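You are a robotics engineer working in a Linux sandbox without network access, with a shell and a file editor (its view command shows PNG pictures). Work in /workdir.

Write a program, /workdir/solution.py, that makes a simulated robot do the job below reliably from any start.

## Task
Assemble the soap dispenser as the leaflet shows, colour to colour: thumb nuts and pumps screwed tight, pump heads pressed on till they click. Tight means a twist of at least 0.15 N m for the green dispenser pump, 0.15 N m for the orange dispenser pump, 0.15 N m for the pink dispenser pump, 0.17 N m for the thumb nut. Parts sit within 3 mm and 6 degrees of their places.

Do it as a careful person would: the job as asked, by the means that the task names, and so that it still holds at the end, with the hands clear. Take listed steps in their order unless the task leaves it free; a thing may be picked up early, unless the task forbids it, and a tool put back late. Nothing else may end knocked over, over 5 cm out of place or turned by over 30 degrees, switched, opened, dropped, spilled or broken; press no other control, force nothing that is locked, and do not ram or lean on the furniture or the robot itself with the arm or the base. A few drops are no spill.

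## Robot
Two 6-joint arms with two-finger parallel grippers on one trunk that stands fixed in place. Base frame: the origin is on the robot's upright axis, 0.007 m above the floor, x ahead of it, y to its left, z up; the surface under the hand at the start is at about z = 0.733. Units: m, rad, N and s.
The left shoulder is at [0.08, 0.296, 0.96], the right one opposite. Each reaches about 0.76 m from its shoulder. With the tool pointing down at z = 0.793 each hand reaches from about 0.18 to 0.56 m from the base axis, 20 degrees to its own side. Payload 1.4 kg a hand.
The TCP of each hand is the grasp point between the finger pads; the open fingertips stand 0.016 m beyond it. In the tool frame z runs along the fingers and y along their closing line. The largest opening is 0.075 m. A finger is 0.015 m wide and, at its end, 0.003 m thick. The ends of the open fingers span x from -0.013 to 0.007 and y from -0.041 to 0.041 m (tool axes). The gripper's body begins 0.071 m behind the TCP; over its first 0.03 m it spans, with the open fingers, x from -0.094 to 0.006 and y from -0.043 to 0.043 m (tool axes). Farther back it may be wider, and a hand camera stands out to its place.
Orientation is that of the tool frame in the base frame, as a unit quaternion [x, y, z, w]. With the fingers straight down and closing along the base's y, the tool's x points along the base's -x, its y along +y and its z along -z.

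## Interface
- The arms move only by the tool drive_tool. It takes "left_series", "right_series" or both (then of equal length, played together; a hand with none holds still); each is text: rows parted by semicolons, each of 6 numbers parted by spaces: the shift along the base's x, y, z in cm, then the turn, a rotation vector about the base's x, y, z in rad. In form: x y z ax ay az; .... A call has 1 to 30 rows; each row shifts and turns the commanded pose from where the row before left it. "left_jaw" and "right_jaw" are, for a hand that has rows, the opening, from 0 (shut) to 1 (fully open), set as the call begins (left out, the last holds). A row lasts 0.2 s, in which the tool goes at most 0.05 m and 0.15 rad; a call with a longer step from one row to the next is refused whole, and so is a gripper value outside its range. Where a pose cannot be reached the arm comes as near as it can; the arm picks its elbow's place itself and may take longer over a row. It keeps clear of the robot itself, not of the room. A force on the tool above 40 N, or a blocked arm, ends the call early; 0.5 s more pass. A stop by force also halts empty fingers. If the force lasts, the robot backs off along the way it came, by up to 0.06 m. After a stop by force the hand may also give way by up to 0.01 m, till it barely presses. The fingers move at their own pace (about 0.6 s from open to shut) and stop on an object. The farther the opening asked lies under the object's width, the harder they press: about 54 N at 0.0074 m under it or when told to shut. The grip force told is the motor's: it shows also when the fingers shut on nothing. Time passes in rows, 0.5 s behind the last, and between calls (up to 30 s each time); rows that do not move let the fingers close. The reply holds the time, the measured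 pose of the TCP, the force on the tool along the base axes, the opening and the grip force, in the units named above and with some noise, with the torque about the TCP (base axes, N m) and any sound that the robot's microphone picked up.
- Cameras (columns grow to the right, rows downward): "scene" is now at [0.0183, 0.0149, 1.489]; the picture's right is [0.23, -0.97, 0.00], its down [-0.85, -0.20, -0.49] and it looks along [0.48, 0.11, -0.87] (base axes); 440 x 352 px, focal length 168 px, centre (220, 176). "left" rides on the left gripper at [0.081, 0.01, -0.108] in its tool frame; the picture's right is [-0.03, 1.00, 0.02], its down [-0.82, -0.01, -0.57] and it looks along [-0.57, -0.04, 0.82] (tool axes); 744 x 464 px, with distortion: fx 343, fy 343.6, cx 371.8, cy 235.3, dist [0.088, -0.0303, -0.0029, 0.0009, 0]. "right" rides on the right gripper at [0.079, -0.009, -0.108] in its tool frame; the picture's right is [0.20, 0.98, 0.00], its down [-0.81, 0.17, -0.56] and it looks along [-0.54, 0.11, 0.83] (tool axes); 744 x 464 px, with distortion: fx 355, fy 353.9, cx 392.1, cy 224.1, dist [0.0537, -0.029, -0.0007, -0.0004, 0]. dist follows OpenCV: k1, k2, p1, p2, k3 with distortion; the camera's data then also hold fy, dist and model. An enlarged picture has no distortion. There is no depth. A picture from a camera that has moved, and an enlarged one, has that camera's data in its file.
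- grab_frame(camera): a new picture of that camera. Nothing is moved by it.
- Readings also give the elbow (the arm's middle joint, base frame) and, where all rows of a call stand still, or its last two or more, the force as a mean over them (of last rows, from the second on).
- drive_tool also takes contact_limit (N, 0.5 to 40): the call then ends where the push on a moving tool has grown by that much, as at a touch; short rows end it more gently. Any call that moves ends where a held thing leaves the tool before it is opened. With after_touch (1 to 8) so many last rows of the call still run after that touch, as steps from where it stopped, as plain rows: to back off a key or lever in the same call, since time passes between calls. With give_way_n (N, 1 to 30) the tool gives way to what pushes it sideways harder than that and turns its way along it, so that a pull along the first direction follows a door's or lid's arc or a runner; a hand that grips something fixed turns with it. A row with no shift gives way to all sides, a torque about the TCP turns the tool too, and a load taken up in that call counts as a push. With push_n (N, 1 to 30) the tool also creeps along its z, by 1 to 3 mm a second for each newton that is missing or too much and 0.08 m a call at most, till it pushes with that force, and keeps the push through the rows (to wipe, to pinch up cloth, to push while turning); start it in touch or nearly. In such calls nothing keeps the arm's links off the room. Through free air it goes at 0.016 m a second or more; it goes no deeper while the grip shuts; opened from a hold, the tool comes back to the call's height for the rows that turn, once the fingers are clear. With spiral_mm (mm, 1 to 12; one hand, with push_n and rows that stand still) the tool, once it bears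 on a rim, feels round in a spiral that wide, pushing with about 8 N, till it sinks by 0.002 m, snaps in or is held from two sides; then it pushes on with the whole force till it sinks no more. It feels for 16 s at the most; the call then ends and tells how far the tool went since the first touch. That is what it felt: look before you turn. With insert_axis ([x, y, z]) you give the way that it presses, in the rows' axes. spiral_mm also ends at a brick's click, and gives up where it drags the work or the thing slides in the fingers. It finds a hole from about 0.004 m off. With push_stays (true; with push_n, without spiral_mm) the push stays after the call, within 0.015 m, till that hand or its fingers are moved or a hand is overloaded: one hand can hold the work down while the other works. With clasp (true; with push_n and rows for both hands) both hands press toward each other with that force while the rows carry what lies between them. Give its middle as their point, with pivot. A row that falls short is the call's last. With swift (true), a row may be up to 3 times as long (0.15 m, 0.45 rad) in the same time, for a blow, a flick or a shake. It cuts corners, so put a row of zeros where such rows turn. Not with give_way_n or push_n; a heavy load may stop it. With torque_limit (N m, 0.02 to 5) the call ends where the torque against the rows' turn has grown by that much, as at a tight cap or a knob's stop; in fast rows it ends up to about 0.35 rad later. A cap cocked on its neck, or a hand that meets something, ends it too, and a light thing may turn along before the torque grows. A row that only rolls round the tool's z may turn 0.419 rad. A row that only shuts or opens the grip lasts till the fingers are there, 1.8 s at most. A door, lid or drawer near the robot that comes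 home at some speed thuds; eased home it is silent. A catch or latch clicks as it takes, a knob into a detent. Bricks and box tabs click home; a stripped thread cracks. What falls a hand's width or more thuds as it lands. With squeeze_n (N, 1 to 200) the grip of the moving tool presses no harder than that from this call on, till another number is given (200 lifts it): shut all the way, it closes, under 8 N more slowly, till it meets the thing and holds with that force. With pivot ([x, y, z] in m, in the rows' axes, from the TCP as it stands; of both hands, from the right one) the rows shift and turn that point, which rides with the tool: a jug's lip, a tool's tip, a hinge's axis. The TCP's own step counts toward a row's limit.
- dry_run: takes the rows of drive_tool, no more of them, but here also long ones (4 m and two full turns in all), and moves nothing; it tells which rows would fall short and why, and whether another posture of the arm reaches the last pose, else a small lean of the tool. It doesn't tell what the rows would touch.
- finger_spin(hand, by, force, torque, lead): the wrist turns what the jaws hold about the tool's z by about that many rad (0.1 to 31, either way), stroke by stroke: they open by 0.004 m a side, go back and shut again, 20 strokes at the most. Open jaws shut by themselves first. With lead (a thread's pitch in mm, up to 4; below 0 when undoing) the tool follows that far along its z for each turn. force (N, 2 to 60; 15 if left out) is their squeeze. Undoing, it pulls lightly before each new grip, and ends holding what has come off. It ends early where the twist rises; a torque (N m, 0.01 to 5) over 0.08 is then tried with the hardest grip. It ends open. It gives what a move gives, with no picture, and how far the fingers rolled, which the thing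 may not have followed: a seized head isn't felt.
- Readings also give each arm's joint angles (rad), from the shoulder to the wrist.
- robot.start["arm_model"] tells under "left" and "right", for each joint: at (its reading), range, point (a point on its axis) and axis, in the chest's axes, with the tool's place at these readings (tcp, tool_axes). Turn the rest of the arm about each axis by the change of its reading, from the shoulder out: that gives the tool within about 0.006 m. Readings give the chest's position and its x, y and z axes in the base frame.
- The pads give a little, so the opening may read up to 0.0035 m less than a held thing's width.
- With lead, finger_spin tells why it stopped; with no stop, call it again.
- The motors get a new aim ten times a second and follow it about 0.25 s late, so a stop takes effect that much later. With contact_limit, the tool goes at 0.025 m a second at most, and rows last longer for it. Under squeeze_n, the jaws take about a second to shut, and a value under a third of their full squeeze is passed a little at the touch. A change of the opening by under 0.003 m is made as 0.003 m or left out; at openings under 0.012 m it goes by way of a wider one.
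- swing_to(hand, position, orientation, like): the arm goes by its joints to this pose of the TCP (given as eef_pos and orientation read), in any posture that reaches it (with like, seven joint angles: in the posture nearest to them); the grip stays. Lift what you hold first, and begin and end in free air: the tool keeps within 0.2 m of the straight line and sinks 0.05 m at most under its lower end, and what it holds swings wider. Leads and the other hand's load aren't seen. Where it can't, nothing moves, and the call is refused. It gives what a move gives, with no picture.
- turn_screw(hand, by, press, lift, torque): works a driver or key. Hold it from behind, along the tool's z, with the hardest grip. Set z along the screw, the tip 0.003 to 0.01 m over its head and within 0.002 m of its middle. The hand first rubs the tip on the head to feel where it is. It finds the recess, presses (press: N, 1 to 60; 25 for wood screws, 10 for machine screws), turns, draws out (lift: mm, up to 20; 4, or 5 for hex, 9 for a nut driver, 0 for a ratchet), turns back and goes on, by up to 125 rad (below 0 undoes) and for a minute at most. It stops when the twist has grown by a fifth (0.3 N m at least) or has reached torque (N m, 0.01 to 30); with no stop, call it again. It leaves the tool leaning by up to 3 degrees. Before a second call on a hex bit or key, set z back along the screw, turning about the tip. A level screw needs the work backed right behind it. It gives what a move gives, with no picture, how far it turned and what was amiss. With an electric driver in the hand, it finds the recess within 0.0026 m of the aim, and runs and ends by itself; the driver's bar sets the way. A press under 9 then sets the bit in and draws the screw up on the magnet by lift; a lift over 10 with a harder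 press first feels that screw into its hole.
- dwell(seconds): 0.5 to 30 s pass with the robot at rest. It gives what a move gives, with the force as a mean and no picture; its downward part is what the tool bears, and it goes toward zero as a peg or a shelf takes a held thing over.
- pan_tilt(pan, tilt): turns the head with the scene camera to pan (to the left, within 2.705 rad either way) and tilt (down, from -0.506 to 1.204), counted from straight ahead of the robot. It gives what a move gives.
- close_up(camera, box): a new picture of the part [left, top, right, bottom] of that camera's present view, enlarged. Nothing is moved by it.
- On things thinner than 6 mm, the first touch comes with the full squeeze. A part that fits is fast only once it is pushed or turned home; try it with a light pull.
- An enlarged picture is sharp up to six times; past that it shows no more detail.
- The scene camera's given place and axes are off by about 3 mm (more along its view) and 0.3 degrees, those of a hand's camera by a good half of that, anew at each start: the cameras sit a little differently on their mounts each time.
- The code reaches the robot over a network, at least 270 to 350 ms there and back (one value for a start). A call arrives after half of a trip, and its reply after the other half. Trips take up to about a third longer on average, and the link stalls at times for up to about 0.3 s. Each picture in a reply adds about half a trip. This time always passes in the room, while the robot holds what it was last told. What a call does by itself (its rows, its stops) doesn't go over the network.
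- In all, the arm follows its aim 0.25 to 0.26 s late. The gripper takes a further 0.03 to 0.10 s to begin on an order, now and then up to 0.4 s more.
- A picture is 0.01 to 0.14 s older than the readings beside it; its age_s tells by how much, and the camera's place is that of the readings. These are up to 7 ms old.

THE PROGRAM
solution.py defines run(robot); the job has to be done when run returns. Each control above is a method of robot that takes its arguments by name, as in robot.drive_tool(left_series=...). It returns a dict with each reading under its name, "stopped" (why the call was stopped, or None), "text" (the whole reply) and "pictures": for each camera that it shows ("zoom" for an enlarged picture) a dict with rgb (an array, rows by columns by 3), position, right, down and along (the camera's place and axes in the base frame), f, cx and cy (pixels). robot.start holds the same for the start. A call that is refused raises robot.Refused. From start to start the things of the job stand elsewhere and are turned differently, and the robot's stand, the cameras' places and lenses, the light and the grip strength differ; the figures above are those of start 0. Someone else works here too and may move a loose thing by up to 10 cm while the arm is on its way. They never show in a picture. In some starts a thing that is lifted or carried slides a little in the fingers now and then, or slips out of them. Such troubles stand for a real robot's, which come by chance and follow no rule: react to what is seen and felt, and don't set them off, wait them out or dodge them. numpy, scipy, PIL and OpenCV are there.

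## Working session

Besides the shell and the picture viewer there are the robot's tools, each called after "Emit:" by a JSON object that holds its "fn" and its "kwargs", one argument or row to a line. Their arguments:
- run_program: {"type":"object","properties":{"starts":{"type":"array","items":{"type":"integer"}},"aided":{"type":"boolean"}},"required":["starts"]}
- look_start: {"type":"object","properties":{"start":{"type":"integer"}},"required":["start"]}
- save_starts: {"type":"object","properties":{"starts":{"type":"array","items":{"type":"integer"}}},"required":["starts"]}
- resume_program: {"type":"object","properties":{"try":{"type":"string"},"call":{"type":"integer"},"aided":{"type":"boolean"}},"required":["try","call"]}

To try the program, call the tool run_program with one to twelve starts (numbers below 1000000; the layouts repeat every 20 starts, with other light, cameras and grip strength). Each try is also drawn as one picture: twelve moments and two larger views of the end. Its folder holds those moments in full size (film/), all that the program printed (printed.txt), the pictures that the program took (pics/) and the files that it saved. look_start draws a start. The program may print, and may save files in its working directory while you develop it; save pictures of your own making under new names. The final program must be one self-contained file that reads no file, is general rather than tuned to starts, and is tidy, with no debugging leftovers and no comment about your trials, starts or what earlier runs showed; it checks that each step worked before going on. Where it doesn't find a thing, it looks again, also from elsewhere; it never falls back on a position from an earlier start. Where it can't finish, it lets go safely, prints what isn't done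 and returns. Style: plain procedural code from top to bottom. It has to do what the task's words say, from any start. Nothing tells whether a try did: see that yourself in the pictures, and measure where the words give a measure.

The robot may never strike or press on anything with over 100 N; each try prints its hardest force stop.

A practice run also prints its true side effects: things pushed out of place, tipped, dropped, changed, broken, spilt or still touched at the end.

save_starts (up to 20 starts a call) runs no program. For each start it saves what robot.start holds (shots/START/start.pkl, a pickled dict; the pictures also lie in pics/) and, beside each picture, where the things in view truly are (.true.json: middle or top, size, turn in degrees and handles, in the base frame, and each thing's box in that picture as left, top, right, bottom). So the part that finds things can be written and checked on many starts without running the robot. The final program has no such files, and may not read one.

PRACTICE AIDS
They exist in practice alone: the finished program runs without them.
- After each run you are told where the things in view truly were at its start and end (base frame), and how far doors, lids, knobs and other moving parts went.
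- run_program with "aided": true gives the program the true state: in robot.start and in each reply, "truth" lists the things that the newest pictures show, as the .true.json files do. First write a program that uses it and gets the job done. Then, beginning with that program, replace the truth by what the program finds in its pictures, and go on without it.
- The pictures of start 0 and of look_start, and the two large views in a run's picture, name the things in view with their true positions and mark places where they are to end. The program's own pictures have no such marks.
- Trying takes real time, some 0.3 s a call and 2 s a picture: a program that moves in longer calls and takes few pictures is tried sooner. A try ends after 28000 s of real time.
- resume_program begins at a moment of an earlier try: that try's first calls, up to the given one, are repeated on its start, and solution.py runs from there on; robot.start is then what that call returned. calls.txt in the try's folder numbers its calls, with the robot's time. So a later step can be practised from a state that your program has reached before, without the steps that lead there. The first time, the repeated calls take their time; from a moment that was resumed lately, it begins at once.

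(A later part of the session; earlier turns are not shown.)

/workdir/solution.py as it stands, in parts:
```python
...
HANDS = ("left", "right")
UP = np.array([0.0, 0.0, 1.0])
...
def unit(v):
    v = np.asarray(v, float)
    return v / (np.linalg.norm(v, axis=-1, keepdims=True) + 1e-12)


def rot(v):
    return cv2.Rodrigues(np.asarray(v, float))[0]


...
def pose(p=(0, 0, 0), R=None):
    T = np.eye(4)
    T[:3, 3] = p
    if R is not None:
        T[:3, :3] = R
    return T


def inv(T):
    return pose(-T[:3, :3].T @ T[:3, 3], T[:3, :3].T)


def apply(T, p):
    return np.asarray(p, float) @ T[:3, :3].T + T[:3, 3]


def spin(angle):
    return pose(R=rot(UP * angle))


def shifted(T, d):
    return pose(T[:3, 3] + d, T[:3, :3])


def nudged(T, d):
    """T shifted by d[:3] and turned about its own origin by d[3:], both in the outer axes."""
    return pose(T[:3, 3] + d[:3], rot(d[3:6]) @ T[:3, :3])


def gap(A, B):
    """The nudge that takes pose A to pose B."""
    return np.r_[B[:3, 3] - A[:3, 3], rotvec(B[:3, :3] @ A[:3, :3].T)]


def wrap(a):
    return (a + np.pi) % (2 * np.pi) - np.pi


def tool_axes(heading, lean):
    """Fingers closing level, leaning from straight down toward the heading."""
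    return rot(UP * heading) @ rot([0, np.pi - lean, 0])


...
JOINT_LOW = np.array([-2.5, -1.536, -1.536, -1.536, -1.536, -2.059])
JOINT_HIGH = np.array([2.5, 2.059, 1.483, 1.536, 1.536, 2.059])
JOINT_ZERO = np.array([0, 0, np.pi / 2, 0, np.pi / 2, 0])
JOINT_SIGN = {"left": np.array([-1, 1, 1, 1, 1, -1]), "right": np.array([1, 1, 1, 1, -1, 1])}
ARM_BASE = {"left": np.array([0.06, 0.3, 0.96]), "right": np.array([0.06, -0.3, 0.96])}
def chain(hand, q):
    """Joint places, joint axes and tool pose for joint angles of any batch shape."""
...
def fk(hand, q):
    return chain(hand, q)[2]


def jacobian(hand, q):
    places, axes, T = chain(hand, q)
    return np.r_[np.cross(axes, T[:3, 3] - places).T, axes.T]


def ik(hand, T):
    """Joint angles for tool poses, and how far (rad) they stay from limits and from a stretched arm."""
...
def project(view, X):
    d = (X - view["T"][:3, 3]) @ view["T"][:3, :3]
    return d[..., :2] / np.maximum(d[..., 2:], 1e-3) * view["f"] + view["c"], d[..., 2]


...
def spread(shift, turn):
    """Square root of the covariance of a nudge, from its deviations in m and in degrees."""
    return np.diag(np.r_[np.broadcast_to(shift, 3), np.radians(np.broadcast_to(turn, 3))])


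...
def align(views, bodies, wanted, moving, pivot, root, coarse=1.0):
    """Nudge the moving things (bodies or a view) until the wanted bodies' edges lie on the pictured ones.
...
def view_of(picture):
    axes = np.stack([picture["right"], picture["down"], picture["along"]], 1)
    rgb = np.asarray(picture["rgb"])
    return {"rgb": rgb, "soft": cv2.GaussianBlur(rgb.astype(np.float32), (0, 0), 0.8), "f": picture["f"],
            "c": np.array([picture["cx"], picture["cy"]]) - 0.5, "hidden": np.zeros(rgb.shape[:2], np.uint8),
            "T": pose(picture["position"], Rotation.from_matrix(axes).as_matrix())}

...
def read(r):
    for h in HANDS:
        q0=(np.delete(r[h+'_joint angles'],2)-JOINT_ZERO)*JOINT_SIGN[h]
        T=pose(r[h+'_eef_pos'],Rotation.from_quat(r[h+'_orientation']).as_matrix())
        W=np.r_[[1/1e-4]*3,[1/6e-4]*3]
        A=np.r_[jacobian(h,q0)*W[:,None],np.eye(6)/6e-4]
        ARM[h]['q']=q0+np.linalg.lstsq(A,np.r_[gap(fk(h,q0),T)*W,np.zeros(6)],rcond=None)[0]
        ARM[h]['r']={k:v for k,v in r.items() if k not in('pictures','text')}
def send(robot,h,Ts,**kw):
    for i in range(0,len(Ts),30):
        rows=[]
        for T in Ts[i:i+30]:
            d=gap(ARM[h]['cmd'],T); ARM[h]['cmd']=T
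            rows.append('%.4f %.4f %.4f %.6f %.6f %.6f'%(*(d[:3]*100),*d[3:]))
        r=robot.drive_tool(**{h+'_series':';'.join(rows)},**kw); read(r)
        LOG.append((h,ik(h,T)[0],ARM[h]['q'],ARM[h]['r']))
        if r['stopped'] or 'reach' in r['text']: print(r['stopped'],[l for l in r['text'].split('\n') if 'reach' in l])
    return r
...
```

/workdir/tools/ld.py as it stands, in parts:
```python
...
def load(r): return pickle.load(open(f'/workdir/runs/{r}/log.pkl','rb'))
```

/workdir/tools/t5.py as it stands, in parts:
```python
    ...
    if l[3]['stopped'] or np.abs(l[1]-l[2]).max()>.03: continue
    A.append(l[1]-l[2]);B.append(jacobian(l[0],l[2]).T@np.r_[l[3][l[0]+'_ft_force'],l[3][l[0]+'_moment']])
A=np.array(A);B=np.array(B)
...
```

View /workdir/pics/a.png

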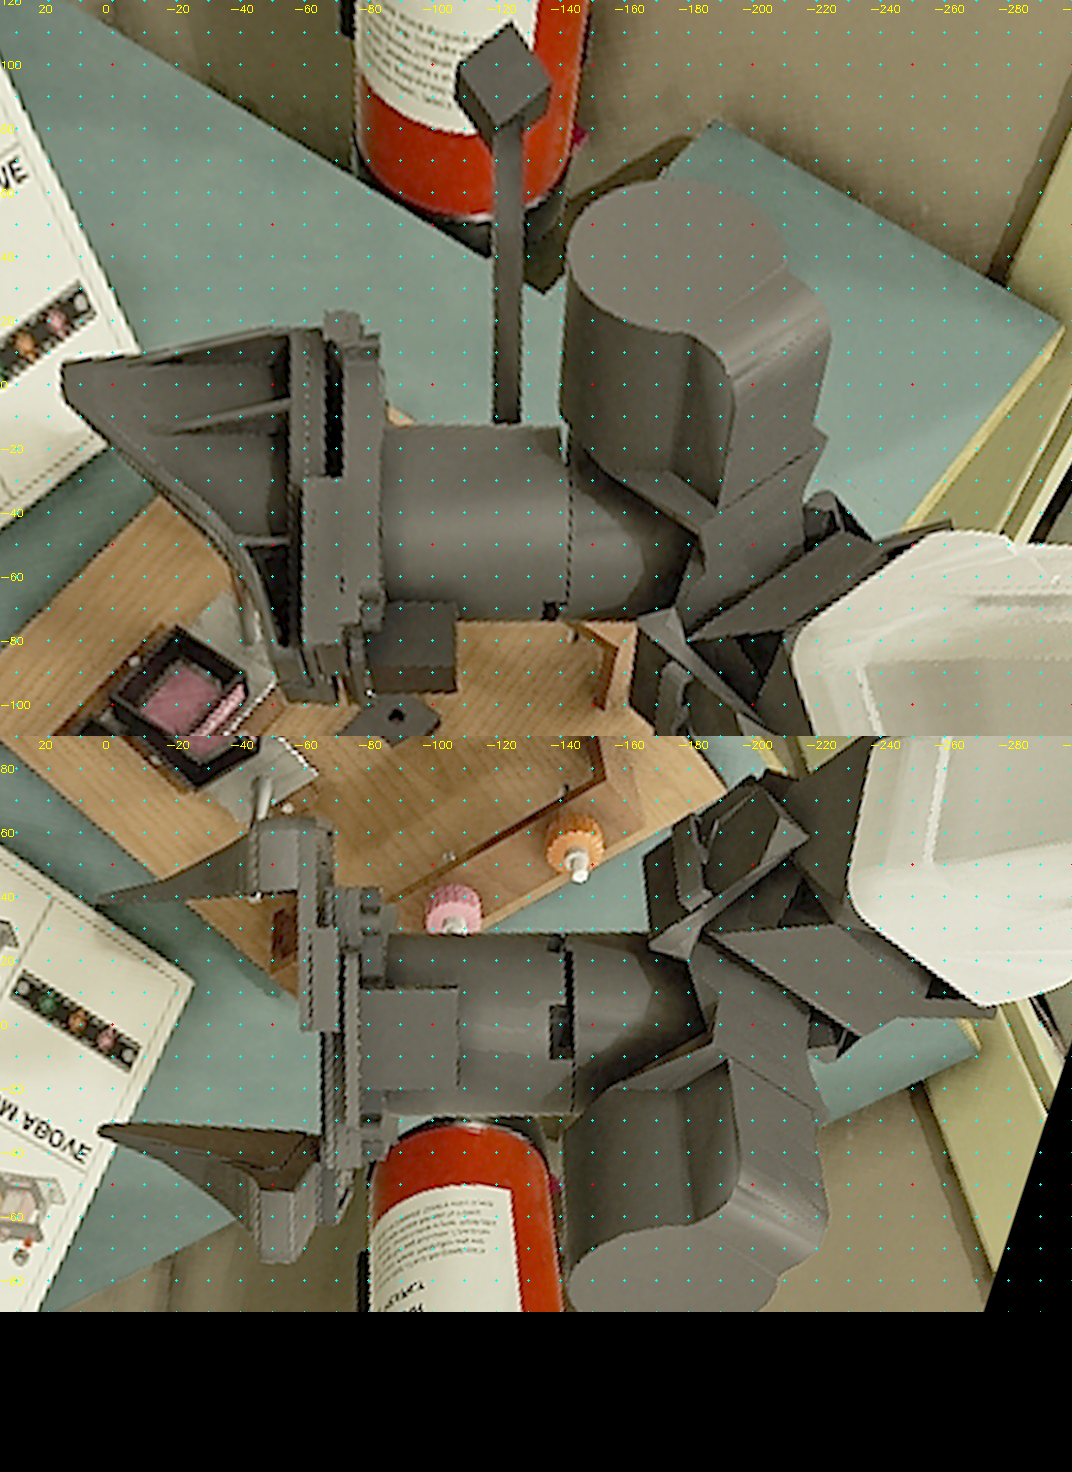

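```bash
cd /workdir; cat > src/b_model.py <<'E'


# ---------------------------------------------------------------- the kit

ANY, WOOD, BROWN, DESK, BLACK, STEEL, CHROME, WHITE, GREEN, ORANGE, PINK = range(11)
COLOURS = {GREEN: "green", ORANGE: "orange", PINK: "pink"}
PAINT = np.array([[80, 70, 50], [112, 72, 32], [75, 42, 18], [50, 70, 55], [22, 19, 16], [105, 92, 72],
                  [95, 82, 65], [175, 158, 135], [38, 95, 45], [160, 66, 20], [160, 80, 80]], float)
BOX, ROD, HOLE = range(3)
POCKET_PITCH, POST_X, FLOOR_Z, SHOULDER_Z, STUD_Z, RACK_X, RACK_Z, DESK_Z = 66, 120, 3.5, 83.8, 101.5, 220, 53.8, -12.5
RACK_HOLES = (-135, -55, 25)

# The world frame stands on the board under the holder's middle: x along the holder, y to the leaflet.
WORLD = {"size": 1.0, "parts": []}


def box(paint, x, y, z, rounding=0.0):
    ends = np.array([x, y, z], float)
    return [BOX, paint, *ends.mean(1), *np.abs(ends[:, 1] - ends[:, 0]) / 2, rounding]


def rod(paint, x, y, z, radius, rounding=0.0, kind=ROD):
    return [kind, paint, x, y, (z[0] + z[1]) / 2, radius, radius, (z[1] - z[0]) / 2, rounding]


def span(middle, half):
    return middle - half, middle + half


def kit(millimetres):
    """Metres at this kit's size for millimetres of the drawing."""
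    return np.asarray(millimetres, float) * WORLD["size"] / 1000


def solids(rows):
    rows = np.array(rows, float)
    return np.c_[rows[:, :2], kit(rows[:, 2:])]


def part_shape(kind, paint):
    """A part's solids; z runs up from its seat and its front faces -y."""
    if kind == "bottle":
        return solids([box(paint, span(0, 23), span(0, 19), (0, 79.8), 4.1), rod(paint, 0, 0, (79.8, 99.7), 10.05, 0.7),
                       box(WHITE, span(0, 17.1), (-19.3, -19), (27.7, 61.4)),
                       box(WHITE, span(0, 17.1), (19, 19.3), (27.7, 61.4)), rod(paint, 0, 0, (5, 99.7), 6.8, kind=HOLE)])
    if kind == "bar":
        return solids([box(BLACK, span(0, 135), span(0, 17), (0, 7.9))]
                      + [rod(BLACK, i * POCKET_PITCH, 0, (0, 7.9), 11.6, kind=HOLE) for i in (-1, 0, 1)]
                      + [rod(BLACK, x, 0, (0, 7.9), 4, kind=HOLE) for x in (-POST_X, POST_X)])
    if kind == "nut":
        return solids([rod(CHROME, 0, 0, (0, 13.4), 11.9, 1.0), rod(BLACK, 0, 0, (0, 11), 3.6, kind=HOLE)])
    if kind == "pump":
        return solids([rod(paint, 0, 0, (0, 15.1), 15, 0.7), rod(WHITE, 0, 0, (-43.7, 0), 2.6),
                       rod(WHITE, 0, 0, (15.1, 22.3), 6.5), rod(WHITE, 0, 0, (22.3, 33.8), 4, 0.5)])
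    return solids([rod(paint, 0, 0, (0, 18.8), 11), rod(paint, 0, 0, (20.6, 21), 9),
                   box(paint, span(0, 4), (-28, -6), (12.9, 19.7), 1.8), rod(paint, 0, 0, (0, 12), 5.2, kind=HOLE)])


def board_shape(order):
    """The desk, the board and all that is fixed to it; order gives the pockets' colours from the left."""
    rows = [box(WOOD, span(0, 288.8), (-203.9, 93.9), (DESK_Z, 0)), box(DESK, (-560, 400), (-220, 140), (-30, DESK_Z)),
            box(STEEL, span(0, 134.6), span(0, 28), (0, FLOOR_Z)), box(BROWN, (200, 240), (-169.7, 60), (45.8, RACK_Z)),
            box(BROWN, (200, 240), (-169.7, -162.1), (0, 45.8)), box(BROWN, (200, 240), (52.4, 60), (0, 45.8))]
    for s in (-1, 1):
        rows += [rod(CHROME, s * POST_X, 0, (FLOOR_Z, SHOULDER_Z), 6), rod(CHROME, s * POST_X, 0, (SHOULDER_Z, STUD_Z), 2.8),
                 box(BROWN, span(0, 99.7), (s * 28, s * 40.4), (0, FLOOR_Z)),
                 box(BROWN, (s * 134.6, s * 147.3), span(0, 19.9), (0, FLOOR_Z)),
                 box(BROWN, span(s * 97, 2.6), (-116.6, -73.1), (0, 11.7))]
        rows += [rod(STEEL, s * x, y, (FLOOR_Z, 3.8), 2.9) for x, y in ((72, 34.5), (72, -34.5), (141.7, 0))]
    for i, colour in zip((-1, 0, 1), order):
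        x = i * POCKET_PITCH
        rows += [box(colour, span(x, 19), span(0, 15), (FLOOR_Z, 3.7)), box(colour, span(x, 21.1), (-22.9, -22.6), (7.3, 20)),
                 rod(BROWN, 60 * i - 60, -159.8, (0, 6.9), 3.1)]
        for s in (-1, 1):
            rows += [box(BLACK, span(x, 26.6), (s * 22.6, s * 20), (FLOOR_Z, 23.4)),
                     box(BLACK, (x + s * 26.6, x + s * 24), span(0, 22.6), (FLOOR_Z, 23.4))]
    return solids(rows)


def bodies():
    return [WORLD["board"]] + [p for p in WORLD["parts"] if p["T"] is not None]


def index_of(part):
    return next(i for i, b in enumerate(bodies()) if b is part)
E
cat > src/d_arm.py <<'E'


# ---------------------------------------------------------------- where the hands truly are

# Per arm: joint offsets, sag per N m, the mount's nudge, the camera's nudge, passing joint errors. Last: the scale.
ERRORS = {"left": slice(0, 30), "right": slice(30, 60)}
PASSING = np.radians([0.06, 0.05, 0.05, 0.06, 0.06, 0.06])
ARM_DOUBT = np.r_[np.radians([0.8, 0.8, 1, 3, 2.5, 3]), np.radians([0.001, 0.03, 0.05, 0.12, 0.25, 0.001]),
                  0.012, 0.008, 0.005, np.radians([0.4, 0.4, 0.4]), [0.0018] * 3, np.radians([0.2] * 3), PASSING]
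ARM_GUESS = np.r_[np.zeros(6), np.radians([0, 0.035, 0.02, 0.33, 0.45, 0]), 0, 0, 0, 0, -0.011, 0, np.zeros(12)]
PLAY = np.radians([0.13, 0.03, 0.0, 0.02, 0.10, 0.03])
FRICTION = np.array([0.005, 0.011, 0.011, 0.011, 0.011, 0.008])
STIFFNESS = np.array([80.0, 80, 80, 10, 10, 10])
FULL_OPENING = 0.075
CALIBRATION = {}
ARM = {"left": {}, "right": {}}


def weight_torques(hand, q):
    places, axes, T = chain(hand, q)
    middles = [places[..., 1:3, :].mean(-2), places[..., 2:4, :].mean(-2), places[..., 3:5, :].mean(-2), places[..., 4, :],
               T[..., :3, 3] + T[..., :3, :3] @ [-0.04, 0, -0.09]]
    torques = np.zeros(np.shape(q))
    for link, (mass, middle) in enumerate(zip((1.3, 1.0, 0.45, 0.4, 0.75), middles), 2):
        lever = middle[..., None, :] - places[..., :link, :]
        torques[..., :link] += (np.cross(lever, -9.81 * mass * UP) * axes[..., :link, :]).sum(-1)
    return torques


def joint_errors(hand, q, x):
    e = x[ERRORS[hand]]
    return e[:6] + e[6:12] * weight_torques(hand, q) + e[24:]


def mounting(hand, x):
    return WORLD["base"] @ nudged(pose(ARM_BASE[hand]), x[ERRORS[hand]][12:18]) @ pose(-ARM_BASE[hand])


def rescaled(T, factor):
    """Poses moved away from the head camera, whose pictures leave the kit's distance open."""
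    T = np.array(T)
    T[..., :3, 3] = WORLD["eye"][:3, 3] + (T[..., :3, 3] - WORLD["eye"][:3, 3]) * factor
    return T


def true_tool(hand, q, x=None):
    x = CALIBRATION["x"] if x is None else x
    return rescaled(mounting(hand, x) @ fk(hand, q + joint_errors(hand, q, x)), 1 + x[-1])


def solve(hand, T):
    """Motor angles that truly bring the tool to world poses, and their room to the limits."""
    x = CALIBRATION["x"]
    q, room = ik(hand, inv(mounting(hand, x)) @ rescaled(T, 1 / (1 + x[-1])))
    q = q - joint_errors(hand, q, x)
    return q, np.minimum(room + 0.02, np.minimum(q - JOINT_LOW, JOINT_HIGH - q).min(-1))


def joints(hand):
    return ARM[hand]["q"] + ARM[hand]["play"]


def tool(hand):
    return true_tool(hand, joints(hand))


def true_camera(hand, x):
    mount = nudged(ARM[hand]["mount"], x[ERRORS[hand]][18:24])
    return true_tool(hand, joints(hand), x) @ pose(mount[:3, 3] * (1 + x[-1]), mount[:3, :3])


def take_readings(reply):
    for hand, arm in ARM.items():
        q = (np.delete(reply[hand + "_joint angles"], 2) - JOINT_ZERO) * JOINT_SIGN[hand]
        T = pose(reply[hand + "_eef_pos"], Rotation.from_quat(reply[hand + "_orientation"]).as_matrix())
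        weights = np.array([6, 6, 6, 1, 1, 1])
        A = np.r_[jacobian(hand, q) * weights[:, None], np.eye(6)]
        q = q + np.linalg.lstsq(A, np.r_[gap(fk(hand, q), T) * weights, np.zeros(6)], rcond=None)[0]
        moved = q - arm.get("q", q)
        arm.update(q=q, moved=moved, play=np.clip(arm["play"] - moved, -PLAY, PLAY), travel=arm["travel"] + np.abs(moved),
                   opening=reply[hand + "_opening"], wrench=np.r_[reply[hand + "_ft_force"], reply[hand + "_moment"]])
        carry(hand)


def carry(hand):
    part = ARM[hand]["held"]
    if part is not None:
        part["T"] = tool(hand) @ part["in_hand"]


def wake(robot):
    CALIBRATION.update(x=np.r_[ARM_GUESS, ARM_GUESS, 0.0], cover=np.diag(np.r_[ARM_DOUBT, ARM_DOUBT, 0.015] ** 2))
    for arm in ARM.values():
        arm.clear()
        arm.update(play=np.zeros(6), travel=np.zeros(6), held=None, lag=np.array([-FRICTION, FRICTION]), way=np.zeros(6))
    take_readings(robot.start)
    for hand, arm in ARM.items():
        arm.update(aim=arm["q"], jaw=FULL_OPENING, frame=robot.start["pictures"][hand]["rgb"].shape[1::-1],
                   lens=view_of(robot.start["pictures"][hand]))
        arm["mount"] = inv(fk(hand, arm["q"])) @ arm["lens"]["T"]


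def hide_own_hand(view, hand):
    half, T = ARM[hand]["opening"] / 2 - 0.0015, tool(hand)
    finger = np.array([[8, 0, 18], [-6, 0, 18], [8, 6, 18], [-6, 6, 18], [8, 0, -70], [-70, 0, -42], [-96, 0, -70],
                       [8, 33, -45], [8, 33, -70], [-96, 33, -45]]) / 1000 + [0, half, 0]
    palm = np.array([[x, y, z] for x in (8, -96) for y in (-60, 60) for z in (-57, -85)]) / 1000
    for corners in (finger, finger * [1, -1, 1], palm):
        hull = cv2.convexHull(np.clip(project(view, apply(T, corners))[0], -2e4, 2e4).astype(np.int32))
        cv2.fillConvexPoly(view["hidden"], hull, 1)


def zoom_box(frame, middle, zoom):
    half = np.array(frame) / zoom / 2
    middle = np.clip(middle, half, frame - half)
    return [float(v) for v in np.r_[middle - half, middle + half]]


def hand_picture(robot, hand, at=None, zoom=1.0):
    arm, T = ARM[hand], true_camera(hand, CALIBRATION["x"])
    middle = np.zeros(2) if at is None else project(dict(arm["lens"], T=T), at)[0]
    reply = robot.close_up(camera=hand, box=zoom_box(arm["frame"], middle, zoom))
    view = view_of(reply["pictures"]["zoom"])
    view["T"] = T
    hide_own_hand(view, hand)
    return view


def locate_hand(robot, hand, doubtful=None):
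    """Take a picture, find the hand camera's true pose from it and improve the arm's calibration."""
    arm, x, cover = ARM[hand], CALIBRATION["x"], CALIBRATION["cover"]
    passing = np.arange(len(x))[ERRORS[hand]][24:]
    kept = np.ones(len(x))
    kept[passing] = np.exp(-arm["travel"] / 0.15 - 0.02)
    x, cover = x * kept, cover * np.outer(kept, kept)
    cover[passing, passing] += (1 - kept[passing] ** 2) * PASSING ** 2
    CALIBRATION.update(x=x, cover=cover)
    arm["travel"] = np.zeros(6)
    carry(hand)
    view = hand_picture(robot, hand)
    expected = view["T"]
    J = np.zeros((6, len(x)))
    for i in np.r_[ERRORS[hand], len(x) - 1]:
        J[:, i] = gap(expected, true_camera(hand, x + 1e-5 * np.eye(len(x))[i])) / 1e-5
    prior = 1.5 * J @ cover @ J.T + spread(0.001, 0.25) ** 2
    steady = [i for i, b in enumerate(bodies()) if b is not doubtful and b is not arm["held"] and b["landmark"]]
    fit = align([view], bodies(), steady, [view], expected[:3, 3], np.linalg.cholesky(prior))
    view["located"] = fit["count"] > 60 and fit["found"] > 0.42 and fit["far"] < 6
    trace("locate", hand, fit, gap(expected, view["T"]))
    if view["located"]:
        known = np.linalg.inv(fit["cover"])
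        gained = known - np.linalg.inv(prior)
        blunt = np.linalg.inv(np.eye(6) + gained @ spread(0.00012, 0.03) ** 2)
        cover = np.linalg.inv(np.linalg.inv(cover) + J.T @ blunt @ gained @ J)
        CALIBRATION.update(x=x + cover @ J.T @ blunt @ known @ gap(expected, view["T"]), cover=(cover + cover.T) / 2)
    view["T"] = true_camera(hand, CALIBRATION["x"])
    carry(hand)
    return view


# ---------------------------------------------------------------- keeping clear

def finger_balls():
    balls = []
    for z in (14.5, 10, 4, -3, -12, -22, -35, -52):
        radius = min(2.5 + 0.27 * (16 - z) + 0.0022 * (16 - z) ** 2, 28) / 2
        back = np.interp(-z, (-16, 0, 20, 37, 50), (-4, -19, -35, -55, -95)) + radius
        balls += [[x, radius, z, radius] for x in np.linspace(back, 6.5 - radius, 4)]
    return np.array(balls) / 1000


FINGER_BALLS = finger_balls()
PALM_BALLS = np.array([[x, y, -73, 15] for x in (-81, -57, -32, -8) for y in (-30, 0, 30)] + [[-82, 0, -95, 18]]
                      + [[-44, 0, z, 32] for z in (-100, -125, -150, -172)]) / 1000


def hand_balls(hand, opening):
    """Balls (x, y, z, radius) that fill the hand and its camera, in the tool frame."""
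    mount = ARM[hand]["mount"]
    case = mount[:3, 3] - 0.02 * mount[:3, 2]
    stalk = np.c_[np.linspace([-0.01, 0, case[2]], case, 8), [0.007] * 7 + [0.019]]
    finger = FINGER_BALLS + [0, opening / 2, 0, 0]
    return np.r_[finger, finger * [1, -1, 1, 1], PALM_BALLS, stalk]


def part_balls(part):
    """Balls that fill a part, in its own frame."""
    balls = []
    for kind, _, *numbers in part["shape"]:
        middle, half = np.array(numbers[:3]), np.array(numbers[3:6])
        radius = min(half.min(), 0.012)
        if kind != HOLE and radius > 0.001:
            counts = np.ceil(half / max(radius, 0.007) - 0.01).astype(int)
            grid = np.meshgrid(*[np.linspace(radius - h, h - radius, n) for h, n in zip(half, counts)])
            balls += [[*(middle + p), radius] for p in np.stack(grid, -1).reshape(-1, 3)]
    return np.array(balls)


def arm_balls(hand, q, opening, load=None):
    """World places (batch, ball, 3) and radii of the balls that fill an arm and its load."""
    own = hand_balls(hand, opening)
    if load is not None:
        extra = part_balls(load)
        own = np.r_[own, np.c_[apply(load["in_hand"], extra[:, :3]), extra[:, 3]]]
    x = CALIBRATION["x"]
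    places, axes, T = chain(hand, q + joint_errors(hand, q, x))
    limbs = [places[:, 4] + 0.055 * axes[:, 4], places[:, 3:5].mean(1) + 0.03 * axes[:, 4]]
    limbs += [places[:, 3] + (places[:, 2] - places[:, 3]) * t for t in np.linspace(0, 1, 6)]
    points = np.concatenate([own[:, :3] @ T[:, :3, :3].transpose(0, 2, 1) + T[:, None, :3, 3], np.stack(limbs, 1)], 1)
    eye = WORLD["eye"][:3, 3]
    return eye + (apply(mounting(hand, x), points) - eye) * (1 + x[-1]), np.r_[own[:, 3], 0.042, 0.042, [0.05] * 6]


def furniture():
    """Coarse solids of the board's fittings, the desk, the walls, the leaflet and the robot's own deck."""
    rows = [box(ANY, span(0, 289), (-204, 94), (-40, 0)), box(ANY, span(0, 148), span(0, 41), (0, FLOOR_Z)),
            box(ANY, span(0, 93), span(0, 23), (0, 23.5)), box(ANY, (200, 240), (-170, 60), (0, RACK_Z))]
    rows += [rod(ANY, x, -160, (0, 7), 3.1) for x in (-120, -60, 0)]
    for s in (-1, 1):
        rows += [rod(ANY, s * POST_X, 0, (0, SHOULDER_Z), 6), rod(ANY, s * POST_X, 0, (0, STUD_Z), 3),
                 box(ANY, span(s * 97, 2.6), (-117, -73), (0, 12))]
    room = np.array([box(ANY, (-0.7, 0.7), (-0.24, 0.7), (-0.3, kit(DESK_Z))), box(ANY, (-1.2, -0.57), (-0.02, 1), (-1, 2)),
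                     box(ANY, (-1.2, -0.61), (-0.12, 1), (-1, 2)), box(ANY, (0.58, 1), (-0.3, 1), (-1, 2)),
                     box(ANY, (0.42, 1), (0.02, 1), (-1, 2))])
    deck = np.array([box(ANY, (-0.2, 0.125), (-0.42, 0.42), (0.85, 0.905)), rod(ANY, 0, 0, (0, 1.6), 0.07)]
                    + [rod(ANY, *ARM_BASE[h][:2], (0.9, 1.0), 0.065) for h in HANDS])
    return [{"T": np.eye(4), "shape": solids(rows)}, {"T": np.eye(4), "shape": room},
            {"T": WORLD["base"], "shape": deck}, WORLD["leaflet"]]


def distances(things, points, radii, enough=0.03):
    """The least gap between each set of balls and the things, counted up to enough."""
    flat = points.reshape(-1, 3).astype(np.float32)
    radii = np.broadcast_to(radii, points.shape[:-1]).ravel().astype(np.float32)
    least = np.full(len(flat), enough, np.float32)
    for thing in things:
        shape = thing["shape"][(thing["shape"][:, 0] != HOLE) & (thing["shape"][:, 5:7].min(1) > 0.001)].astype(np.float32)
        T = thing["T"].astype(np.float32)
        x, y, z = T[:3, :3].T @ (flat - T[:3, 3]).T
        low, high = (shape[:, 2:5] - shape[:, 5:8]).min(0), (shape[:, 2:5] + shape[:, 5:8]).max(0)
        beyond = np.maximum.reduce([low[0] - x, x - high[0], low[1] - y, y - high[1], z - high[2]])
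        near = np.flatnonzero(beyond < radii + enough)
        x, y, z, found = x[near], y[near], z[near], np.inf
        for kind, _, cx, cy, cz, hx, hy, hz, _ in shape:
            a, b = (np.abs(x - cx) - hx, np.abs(y - cy) - hy) if kind == BOX else (np.hypot(x - cx, y - cy) - hx, -1)
            c = np.abs(z - cz) - hz
            outside = np.sqrt(np.maximum(a, 0) ** 2 + np.maximum(b, 0) ** 2 + np.maximum(c, 0) ** 2)
            found = np.minimum(found, outside + np.minimum(np.maximum(np.maximum(a, b), c), 0))
        least[near] = np.minimum(least[near], found - radii[near])
    return least.reshape(points.shape[:-1]).min(-1)


def obstacles(*ignored):
    return furniture() + [p for p in bodies()[1:] if not any(p is other for other in ignored)]


def other_hand(hand):
    return HANDS[hand == "left"]


def clearance(hand, q, things):
    """Free room round the arm and its load at each set of joint angles, the other arm included."""
    arm, other = ARM[hand], other_hand(hand)
    points, radii = arm_balls(hand, q, max(arm["opening"], arm["jaw"]), arm["held"])
    theirs, their_radii = arm_balls(other, joints(other)[None], ARM[other]["opening"])
    between = np.linalg.norm(points[:, ::-3, None] - theirs[0, ::-3], axis=-1) - radii[::-3, None] - their_radii[::-3]
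    return np.minimum(distances(things, points, radii), between.min((1, 2)) - 0.02)


LEVERS = np.array([0.55, 0.55, 0.4, 0.25, 0.2, 0.15])


def find_route(hand, goal):
    """Joint waypoints to the goal that keep clear of everything, or None."""
    start, things = joints(hand), obstacles(ARM[hand]["held"])
    ends = clearance(hand, np.array([start, goal]), things) - 0.002

    def length(a, b):
        return np.linalg.norm((a - b) * LEVERS, axis=-1)

    def free(a, b):
        q = np.linspace(a, b, int(length(a, b) / 0.012) + 2)
        wanted = np.minimum(np.minimum(ends[0] + 0.12 * length(q, start), ends[1] + 0.12 * length(q, goal)), 0.02)
        return (clearance(hand, q, things) >= wanted).all()

    def raised(q):
        T = true_tool(hand, q)
        inward = unit((apply(WORLD["base"], ARM_BASE[hand]) - T[:3, 3]) * [1, 1, 0])
        found, room = solve(hand, np.array([shifted(T, UP * up + inward * back) for up in (0.04, 0.08, 0.13, 0.19)
                                            for back in (0, 0.04, 0.09)]))
        return [p for p in found[room > 0.03] if free(q, p)]

    if free(start, goal):
        return [goal]
    outs, ins = [start] + raised(start), [goal] + raised(goal)
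    pairs = sorted(((a, b) for a in outs for b in ins), key=lambda p: length(start, p[0]) + length(*p) + length(p[1], goal))
    for a, b in pairs[:25] + pairs[25::4]:
        if free(a, b):
            return [a, b, goal]
    rng = np.random.default_rng(1)
    for attempt in range(150):
        a, b = outs[rng.integers(len(outs))], ins[rng.integers(len(ins))]
        via = a + (b - a) * rng.uniform(size=6)
        via[1:4] += (np.array([0.1, 0.0, 1.1]) - via[1:4]) * rng.uniform(0.2, 1) + rng.normal(size=3) * attempt / 500
        via = np.clip(via, JOINT_LOW + 0.05, JOINT_HIGH - 0.05)
        if free(a, via) and free(via, b):
            return [a, via, b, goal]
    return None


# ---------------------------------------------------------------- moving

def drive(robot, hand, aims, jaw=None, **options):
    """Send the motors through these joint aims, a row or more for each. False if the robot stopped early."""
    arm, rows = ARM[hand], []
    for aim in aims:
        aim = np.clip(aim, np.maximum(JOINT_LOW, [-9, -9, -1.2, -9, -9, -9]) + 0.005, JOINT_HIGH - 0.005)
        count = 1
        while True:
            poses = fk(hand, np.linspace(arm["aim"], aim, count + 1))
            steps = np.array([gap(a, b) for a, b in zip(poses, poses[1:])])
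            excess = max(np.linalg.norm(steps[:, :3], axis=1).max() / 0.035, np.linalg.norm(steps[:, 3:], axis=1).max() / 0.145,
                         np.abs(aim - arm["aim"]).max() / count / 0.2)
            if excess <= 1:
                break
            count = max(count + 1, int(count * excess))
        rows += ["%.4f %.4f %.4f %.6f %.6f %.6f" % (*(s[:3] * 100), *s[3:]) for s in steps]
        arm["aim"] = aim
    if jaw is not None:
        arm["jaw"] = float(np.clip(jaw, 0, FULL_OPENING))
        options[hand + "_jaw"] = arm["jaw"] / FULL_OPENING
    for first in range(0, len(rows), 30):
        reply = robot.drive_tool(**{hand + "_series": ";".join(rows[first:first + 30])}, **options)
        take_readings(reply)
        arm["said"] = reply["text"]
        trace("drive", hand, reply)
        if reply["stopped"]:
            arm.update(aim=arm["q"], way=np.zeros(6))
            return False
    return True


def lead(hand, way):
    """How far the aim has to run ahead of each joint that is to move this way."""
    return np.where(way > 0, ARM[hand]["lag"][1] + PLAY, ARM[hand]["lag"][0] - PLAY)


def led(hand, path):
    """Aims that take the joints along a path in spite of their friction and play."""
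    arm, aims = ARM[hand], []
    last, ahead = joints(hand), np.clip(arm["aim"] - joints(hand), lead(hand, -np.ones(6)), lead(hand, np.ones(6)))
    for q in path:
        moves = np.abs(q - last) * LEVERS > 0.0002
        arm["way"] = np.where(moves, np.sign(q - last), arm["way"])
        ahead, last = np.where(moves, lead(hand, q - last), ahead), np.where(moves, q, last)
        aims.append(last + ahead)
    return aims


def learn_lag(hand):
    arm = ARM[hand]
    for side, moved in enumerate((arm["moved"] < -0.0008, arm["moved"] > 0.0008)):
        moved &= arm["way"] * arm["moved"] > 0
        arm["lag"][side, moved] += 0.7 * (np.clip(arm["aim"] - arm["q"], -0.04, 0.04) - arm["lag"][side])[moved]


def settle(robot, hand, T, tolerance=0.0005, point=None):
    """Ease the tool to a pose close by; the miss is judged at a world point that rides with it."""
    arm = ARM[hand]
    goal = solve(hand, T)[0]
    point = T[:3, 3] if point is None else point
    for attempt in range(8):
        now = tool(hand)
        miss = np.linalg.norm(apply(now @ inv(T), point) - point) + 0.02 * np.linalg.norm(gap(now, T)[3:])
        if miss < tolerance * (1 + attempt / 8):
            break
        error = goal - joints(hand)
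        moves = np.abs(error) * LEVERS > tolerance / 3
        onward = arm["way"] * error > 0
        aim = np.where(onward, arm["aim"] + error, goal + lead(hand, error) - 0.25 * np.sign(error) * FRICTION)
        arm["way"] = np.where(moves, np.sign(error), arm["way"])
        drive(robot, hand, [np.where(moves, aim, arm["aim"])])
        learn_lag(hand)
    trace("settle", hand, attempt, miss)


def straight(A, B, step):
    d = gap(A, B)
    count = int(max(np.linalg.norm(d[:3]) / step, np.linalg.norm(d[3:]) / 0.1)) + 1
    return np.array([nudged(A, d * (i + 1) / count) for i in range(count)])


def slide(robot, hand, T, step=0.008, jaw=None):
    """Move the tool in a straight line, or as far along it as the arm reaches."""
    path, room = solve(hand, straight(tool(hand), T, step))
    path = path[np.minimum.accumulate(room) > -0.1]
    return len(path) > 0 and drive(robot, hand, led(hand, path), jaw)


def travel(robot, hand, goal):
    """Take the arm to these joint angles through free air."""
    route = find_route(hand, goal)
    if route is None:
        return False
    for q in route:
        if np.abs(q - joints(hand)).max() > 0.004:
            ease = min(0.5, 0.008 / np.linalg.norm((q - joints(hand)) * LEVERS))
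            path = [joints(hand) + (q - joints(hand)) * t for t in (ease, 1 - ease, 1)]
            if not drive(robot, hand, led(hand, path)):
                return False
    return True


def set_jaw(robot, hand, opening, **options):
    drive(robot, hand, [ARM[hand]["aim"]], opening, **options)


def strain(hand, q, force=(0, 0, 0), torque=(0, 0, 0)):
    """How far the aims have to lie beyond the joints for the tool to exert this world force and torque."""
    R = WORLD["base"][:3, :3]
    return jacobian(hand, q).T @ np.r_[R.T @ force, R.T @ torque] / STIFFNESS


def park(robot, hand):
    """Fold an arm back to its own side, out of the head camera's and the other arm's way."""
    side = 1 if hand == "left" else -1
    q = np.array([[side * turn, -0.3, 0.4, 1.3, 0, 0] for turn in np.arange(0.7, -0.2, -0.1)])
    room = distances(obstacles(ARM[hand]["held"]), *arm_balls(hand, q, FULL_OPENING), 0.06)
    goal = q[np.argmax(room >= room.max() - 0.003)]
    return np.abs(goal - joints(hand)).max() < 0.15 or travel(robot, hand, goal)


def calibrate(robot, hand):
    """Look at the holder from several postures till the arm's errors are known."""
    rng = np.random.default_rng(2)
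    n = 1500
    q = rng.uniform([-1.2, -0.3, -0.7, 0.2, -0.8, -1.8], [1.2, 1.0, 0.8, 1.45, 0.8, 1.8], (n, 6))
    camera = true_tool(hand, q) @ ARM[hand]["mount"]
    sight = np.einsum("nji,nj->ni", camera[:, :3, :3], [0, -0.04, 0] - camera[:, :3, 3])
    q = q[(np.abs(sight[:, 0]) < 0.5 * sight[:, 2]) & (np.abs(sight[:, 1] / sight[:, 2] + 0.2) < 0.25) & (sight[:, 2] < 0.45)]
    q = q[distances(obstacles(), *arm_balls(hand, q, FULL_OPENING), 0.06) > 0.055]
    q = q[(true_tool(hand, q)[:, 2, 3] > 0.16) & (clearance(hand, q, []) > 0.025)]
    visited = [joints(hand)]
    located = 0
    while located < 5 and len(visited) < 10 and len(q):
        visited.append(q[np.linalg.norm(q[:, None] - np.array(visited), axis=2).min(1).argmax()])
        if travel(robot, hand, visited[-1]):
            located += locate_hand(robot, hand)["located"]
    return located >= 3
E
cat > exp/dev1.py <<'E'

import pickle, time
LOG=[];T0=time.time();TR=open('trace.txt','w') if __name__!='dv' else None
STD=('clock','left_','right_','chest','head pan','left joints allow','right joints allow')
def fm(a,n=1): return np.array2string(np.round(np.asarray(a,float),n),separator=' ',suppress_small=True,max_line_width=300).replace('  ',' ').replace('  ',' ')
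def fg(d): return fm(d[:3]*1000)+fm(np.degrees(d[3:]))
def trace(what,*a):
    if TR is None: return
    if what=='drive':
        h,r=a;A=ARM[h];LOG.append((h,A['aim'],A['q'],A['wrench'],r['clock']))
        x=[l for l in r['text'].split('\n') if not l.startswith(STD)]
        if not x: return
        s='SAID '+' | '.join(x)
    elif what=='locate': s='locate %s n=%d found=%.2f far=%.1f %s'%(a[0],a[1]['count'],a[1]['found'],a[1]['far'],fg(a[2]))
    elif what=='settle': s='settle %s %d %.2f'%(a[0],a[1],a[2]*1000)
    else: s=what+' '+' '.join(fm(x,2) if isinstance(x,(np.ndarray,float)) else str(x) for x in a)
    TR.write('%d %.0f/%.0f %s\n'%(ROB['n'],ROB['clock'],time.time()-T0,s));TR.flush()
ROB={'n':0,'clock':0,'truth':{}}
class Spy:
    def __init__(s,r): s.r=r;s.start=r.start;s.Refused=r.Refused
    def __getattr__(s,k):
        def f(**kw):
            ROB['n']+=1;r=getattr(s.r,k)(**kw);ROB['clock']=r.get('clock',ROB['clock'])
            if r.get('truth'): ROB['truth']=r['truth']
            return r
        return f
def truth_of(part):
    """true middle (world mm), yaw, tilt"""
    L=[t for t in ROB['truth'] if t['name'].split()[-1]==part['kind'] and (part['paint'] not in COLOURS or t['name'].startswith(COLOURS[part['paint']]))]
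    if not L: return 'no truth'
    t=min(L,key=lambda t:np.linalg.norm(apply(WORLD['true'],t['centre'])-part['T'][:3,3]))
    return 'TRUE %s yaw %.0f tilt %d'%(fm(apply(WORLD['true'],t['centre'])*1000),np.degrees(wrap(np.radians(t['yaw'])+np.arctan2(WORLD['true'][1,0],WORLD['true'][0,0]))),t['tilt'])
def world_from_truth(robot):
    L=robot.start['truth'];tr={t['name']:t for t in L}
    b=tr['dispenser board'];hd=tr['dispenser holder']
    M=inv(pose(hd['centre'][:2]+[hd['foot_top_z'][0]],rot(UP*np.radians(b['yaw']))))
    WORLD.update(size=b['size'][0]/.578,base=M,true=M,eye=M@view_of(robot.start['pictures']['scene'])['T'])
    WORLD['board']=dict(T=np.eye(4),shape=board_shape((GREEN,ORANGE,PINK)),landmark=True)
    WORLD['leaflet']=dict(T=pose([0,.14,-.012],rot([-.5,0,0])),shape=np.array([box(ANY,(-.35,.35),(0,.1),(0,.3))]))
    for t in L:
        kind=t['name'].split()[-1]
        if kind not in('bottle','bar','nut','pump','head'): continue
        T=pose(t['centre'][:2]+[t['foot_top_z'][0]+(kit(43.7) if kind=='pump' else 0)],rot(UP*np.radians(t['yaw'])))
        if kind=='head': T=T@pose(kit([0,8.5,0]))
        paint={v:k for k,v in COLOURS.items()}.get(t['name'].split()[0],ANY)
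        WORLD['parts'].append(dict(kind=kind,paint=paint,T=M@T,name=t['name'],shape=part_shape(kind,paint),landmark=False))
def save_state(tag):
    pickle.dump((WORLD,ARM,CALIBRATION,ROB['n']),open('state_%s.pkl'%tag,'wb'));pickle.dump(LOG,open('log.pkl','wb'));trace('STATE',tag)
def load_state(f):
    W,A,C,n=pickle.load(open(f,'rb'));WORLD.update(W);ARM.update(A);CALIBRATION.update(C);ROB['n']=n
E
cat > exp/e3.py <<'E'

def get(name): return [p for p in WORLD['parts'] if p['name']==name][0]
def measure(robot,hand,part,zc,root,zoom):
    v=locate_hand(robot,hand,part);c=apply(part['T'],kit([0,0,zc]));V=[v]
    if zoom>1: V.append(hand_picture(robot,hand,c,zoom))
    T0=part['T'];r=align(V,bodies(),[index_of(part)],[part],c,root)
    trace('measure',part['name'],r['count'],r['found'],fg(gap(T0,part['T'])),'sd',fg(np.sqrt(np.diag(r['cover']))),'at',fm(apply(part['T'],kit([0,0,zc]))*1e3),truth_of(part))
    if ARM[hand]['held'] is part: part['in_hand']=inv(tool(hand))@part['T'];trace('in hand',fm(part['in_hand'][:3,3]*1e3),fm(np.degrees(part['in_hand'][:3,2])))
def pick(robot,hand,part,G,zc,width,zoom,lift=.05):
    T=part['T']@G
    set_jaw(robot,hand,width+.025)
    assert travel(robot,hand,solve(hand,shifted(T,UP*.045))[0])
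    P0=part['T'];measure(robot,hand,part,zc,spread([.002,.002,.0003],[.1,.1,2 if part['kind'] in('bar','head','bottle') else .01]),zoom)
    T=part['T']@G
    slide(robot,hand,shifted(T,UP*.02));slide(robot,hand,T,.005);trace('slid',fg(gap(T,tool(hand))));settle(robot,hand,T)
    set_jaw(robot,hand,0);trace('opening',ARM[hand]['opening']*1000,width*1000,fg(gap(T,tool(hand))))
    part['in_hand']=inv(tool(hand))@part['T'];ARM[hand]['held']=part
    slide(robot,hand,shifted(T,UP*lift))
    measure(robot,hand,part,zc,spread(.002,3),zoom)
def over(robot,hand,part,P,zc,zoom):
    assert travel(robot,hand,solve(hand,shifted(P,UP*.01)@inv(part['in_hand']))[0])
    for i in range(2):
        measure(robot,hand,part,zc,spread(.001,1.5),zoom)
        settle(robot,hand,P@inv(part['in_hand']),point=P[:3,3])
def show(hand,part,P,tag):
    A=ARM[hand];trace(tag,fg(gap(P,part['T'])),'F',fm(A['wrench'][:3]),fm(A['wrench'][3:],2),'dq',fm((A['aim']-A['q'])*1e3,0),'tau',fm(jacobian(hand,A['q']).T@A['wrench'],2),'open %.1f'%(A['opening']*1e3))
def release(robot,hand,part,width):
    ARM[hand]['held']=None;set_jaw(robot,hand,width+.015);slide(robot,hand,shifted(tool(hand),UP*.04))
def run(robot):
    robot=Spy(robot);world_from_truth(robot);wake(robot)
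    park(robot,'left')
    for h in HANDS[::-1]:
        calibrate(robot,h);x=CALIBRATION['x'];sd=np.sqrt(np.diag(CALIBRATION['cover']))
        trace('cal',fm(np.degrees(x[ERRORS[h]][:6])),fm(x[ERRORS[h]][18:21]*1e3),fm(sd[ERRORS[h]][18:21]*1e3),x[-1]*100,sd[-1]*100)
        if h=='right': park(robot,h)
    h='left'
    for i,c in ((1,'pink'),(0,'orange'),(-1,'green'))[::-1]:
        part=get(c+' dispenser bottle');best=None
        for fl in (0,np.pi):
            P=pose(kit([i*66,0,3.5]))@spin(fl)
            Gs=np.array([pose(kit([0,0,92]),tool_axes(a,l))@pose([0,0,-.006]) for a in np.arange(0,6.28,.2) for l in np.arange(0,.8,.1)])
            q1,r1=solve(h,part['T']@Gs);q2,r2=solve(h,shifted(P,UP*.04)@Gs)
            s=np.minimum(np.minimum(r1,r2),.4)+np.minimum(*[distances(obstacles(part),*arm_balls(h,q,.05)) for q in(q1,q2)])*30-Gs[:,2,2]*.2
            if best is None or s.max()>best[0]: best=(s.max(),Gs[s.argmax()],P)
        _,G,P=best
        pick(robot,h,part,G,50,.02,1)
        over(robot,h,part,shifted(P,UP*.026),50,1)
        for z in (.016,.006,0): slide(robot,h,shifted(P,UP*z)@inv(part['in_hand']),.003);show(h,part,P,'down')
        q=ARM[h]['aim']
        for F in ((4,8,12,20,8,0) if i==1 else (4,0)): drive(robot,h,[q+strain(h,q,-UP*F)]*3);show(h,part,P,'push %d'%F)
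        release(robot,h,part,.02);measure(robot,h,part,50,spread(.002,2),1)
    save_state('bottles')
E
cat src/*.py exp/dev1.py exp/e3.py > solution.py
```

```text
(no output)
```

Emit:
{"fn": "run_program", "kwargs": {
  "starts": [0],
  "aided": true
}}

```text
start 0: the program ran to its end; ended at 207 s after 133 calls; force stops 0; side effects: none; picture: runs/008_start0/film.png
truly, at the start (base frame, m): green dispenser bottle middle [0.414, 0.239, 0.797], turned -46.0 degrees; orange dispenser bottle middle [0.27, 0.321, 0.797], turned 109.0 degrees; pink dispenser bottle middle [0.209, 0.133, 0.797], turned 55.0 degrees; lock bar middle [0.383, 0.05, 0.763], turned 139.0 degrees; green dispenser pump middle [0.578, -0.067, 0.797], turned 50.0 degrees; green pump head middle [0.52, 0.16, 0.757], turned 173.0 degrees; orange dispenser pump middle [0.632, -0.006, 0.797], turned -49.0 degrees; orange pump head middle [0.217, 0.064, 0.757], turned -154.0 degrees; pink dispenser pump middle [0.524, -0.128, 0.797], turned 37.0 degrees; pink pump head middle [0.362, -0.085, 0.757], turned -27.0 degrees; thumb nut middle [0.236, 0.203, 0.755], turned -117.0 degrees; thumb nut middle [0.426, -0.108, 0.755], turned -128.0 degrees; dispenser holder middle [0.447, 0.123, 0.798], turned -41.0 degrees; dispenser leaflet middle [0.565, 0.351, 0.866], turned -44.0 degrees; dispenser board middle [0.41, 0.081, 0.767], turned -41.0 degrees; yellow t-shirt middle [0.229, 0.533, 0.761], its own corners (two of the hem, then the upper outer ends) [[0.174, 0.497, 0.735], [0.258, 0.461, 0.735], [0.299, 0.466, 0.734], [0.138, 0.554, 0.734]], the middle of its top edge [0.311, 0.594, 0.735], 20% lying open
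truly, at the end (base frame, m): green dispenser bottle middle [0.396, 0.167, 0.801], turned -41.0 degrees; orange dispenser bottle middle [0.446, 0.123, 0.801], turned -42.0 degrees; pink dispenser bottle middle [0.497, 0.079, 0.801], turned 139.0 degrees; lock bar middle [0.383, 0.05, 0.763], turned 139.0 degrees; green dispenser pump middle [0.578, -0.067, 0.797], turned 50.0 degrees; green pump head middle [0.52, 0.16, 0.757], turned 173.0 degrees; orange dispenser pump middle [0.632, -0.006, 0.797], turned -49.0 degrees; orange pump head middle [0.217, 0.064, 0.757], turned -154.0 degrees; pink dispenser pump middle [0.524, -0.128, 0.797], turned 37.0 degrees; pink pump head middle [0.362, -0.085, 0.757], turned -27.0 degrees; thumb nut middle [0.426, -0.108, 0.755], turned -128.0 degrees; dispenser holder middle [0.447, 0.123, 0.798], turned -41.0 degrees; dispenser board middle [0.41, 0.081, 0.767], turned -41.0 degrees; dispenser leaflet middle [0.565, 0.351, 0.866], turned -44.0 degrees
truly, parts that move: lock of locker twenty-six turns from 0 (shut) to 90 (open) degrees: 70.8 at the start, 70.8 to 70.8 on the way, 70.8 at the end
```

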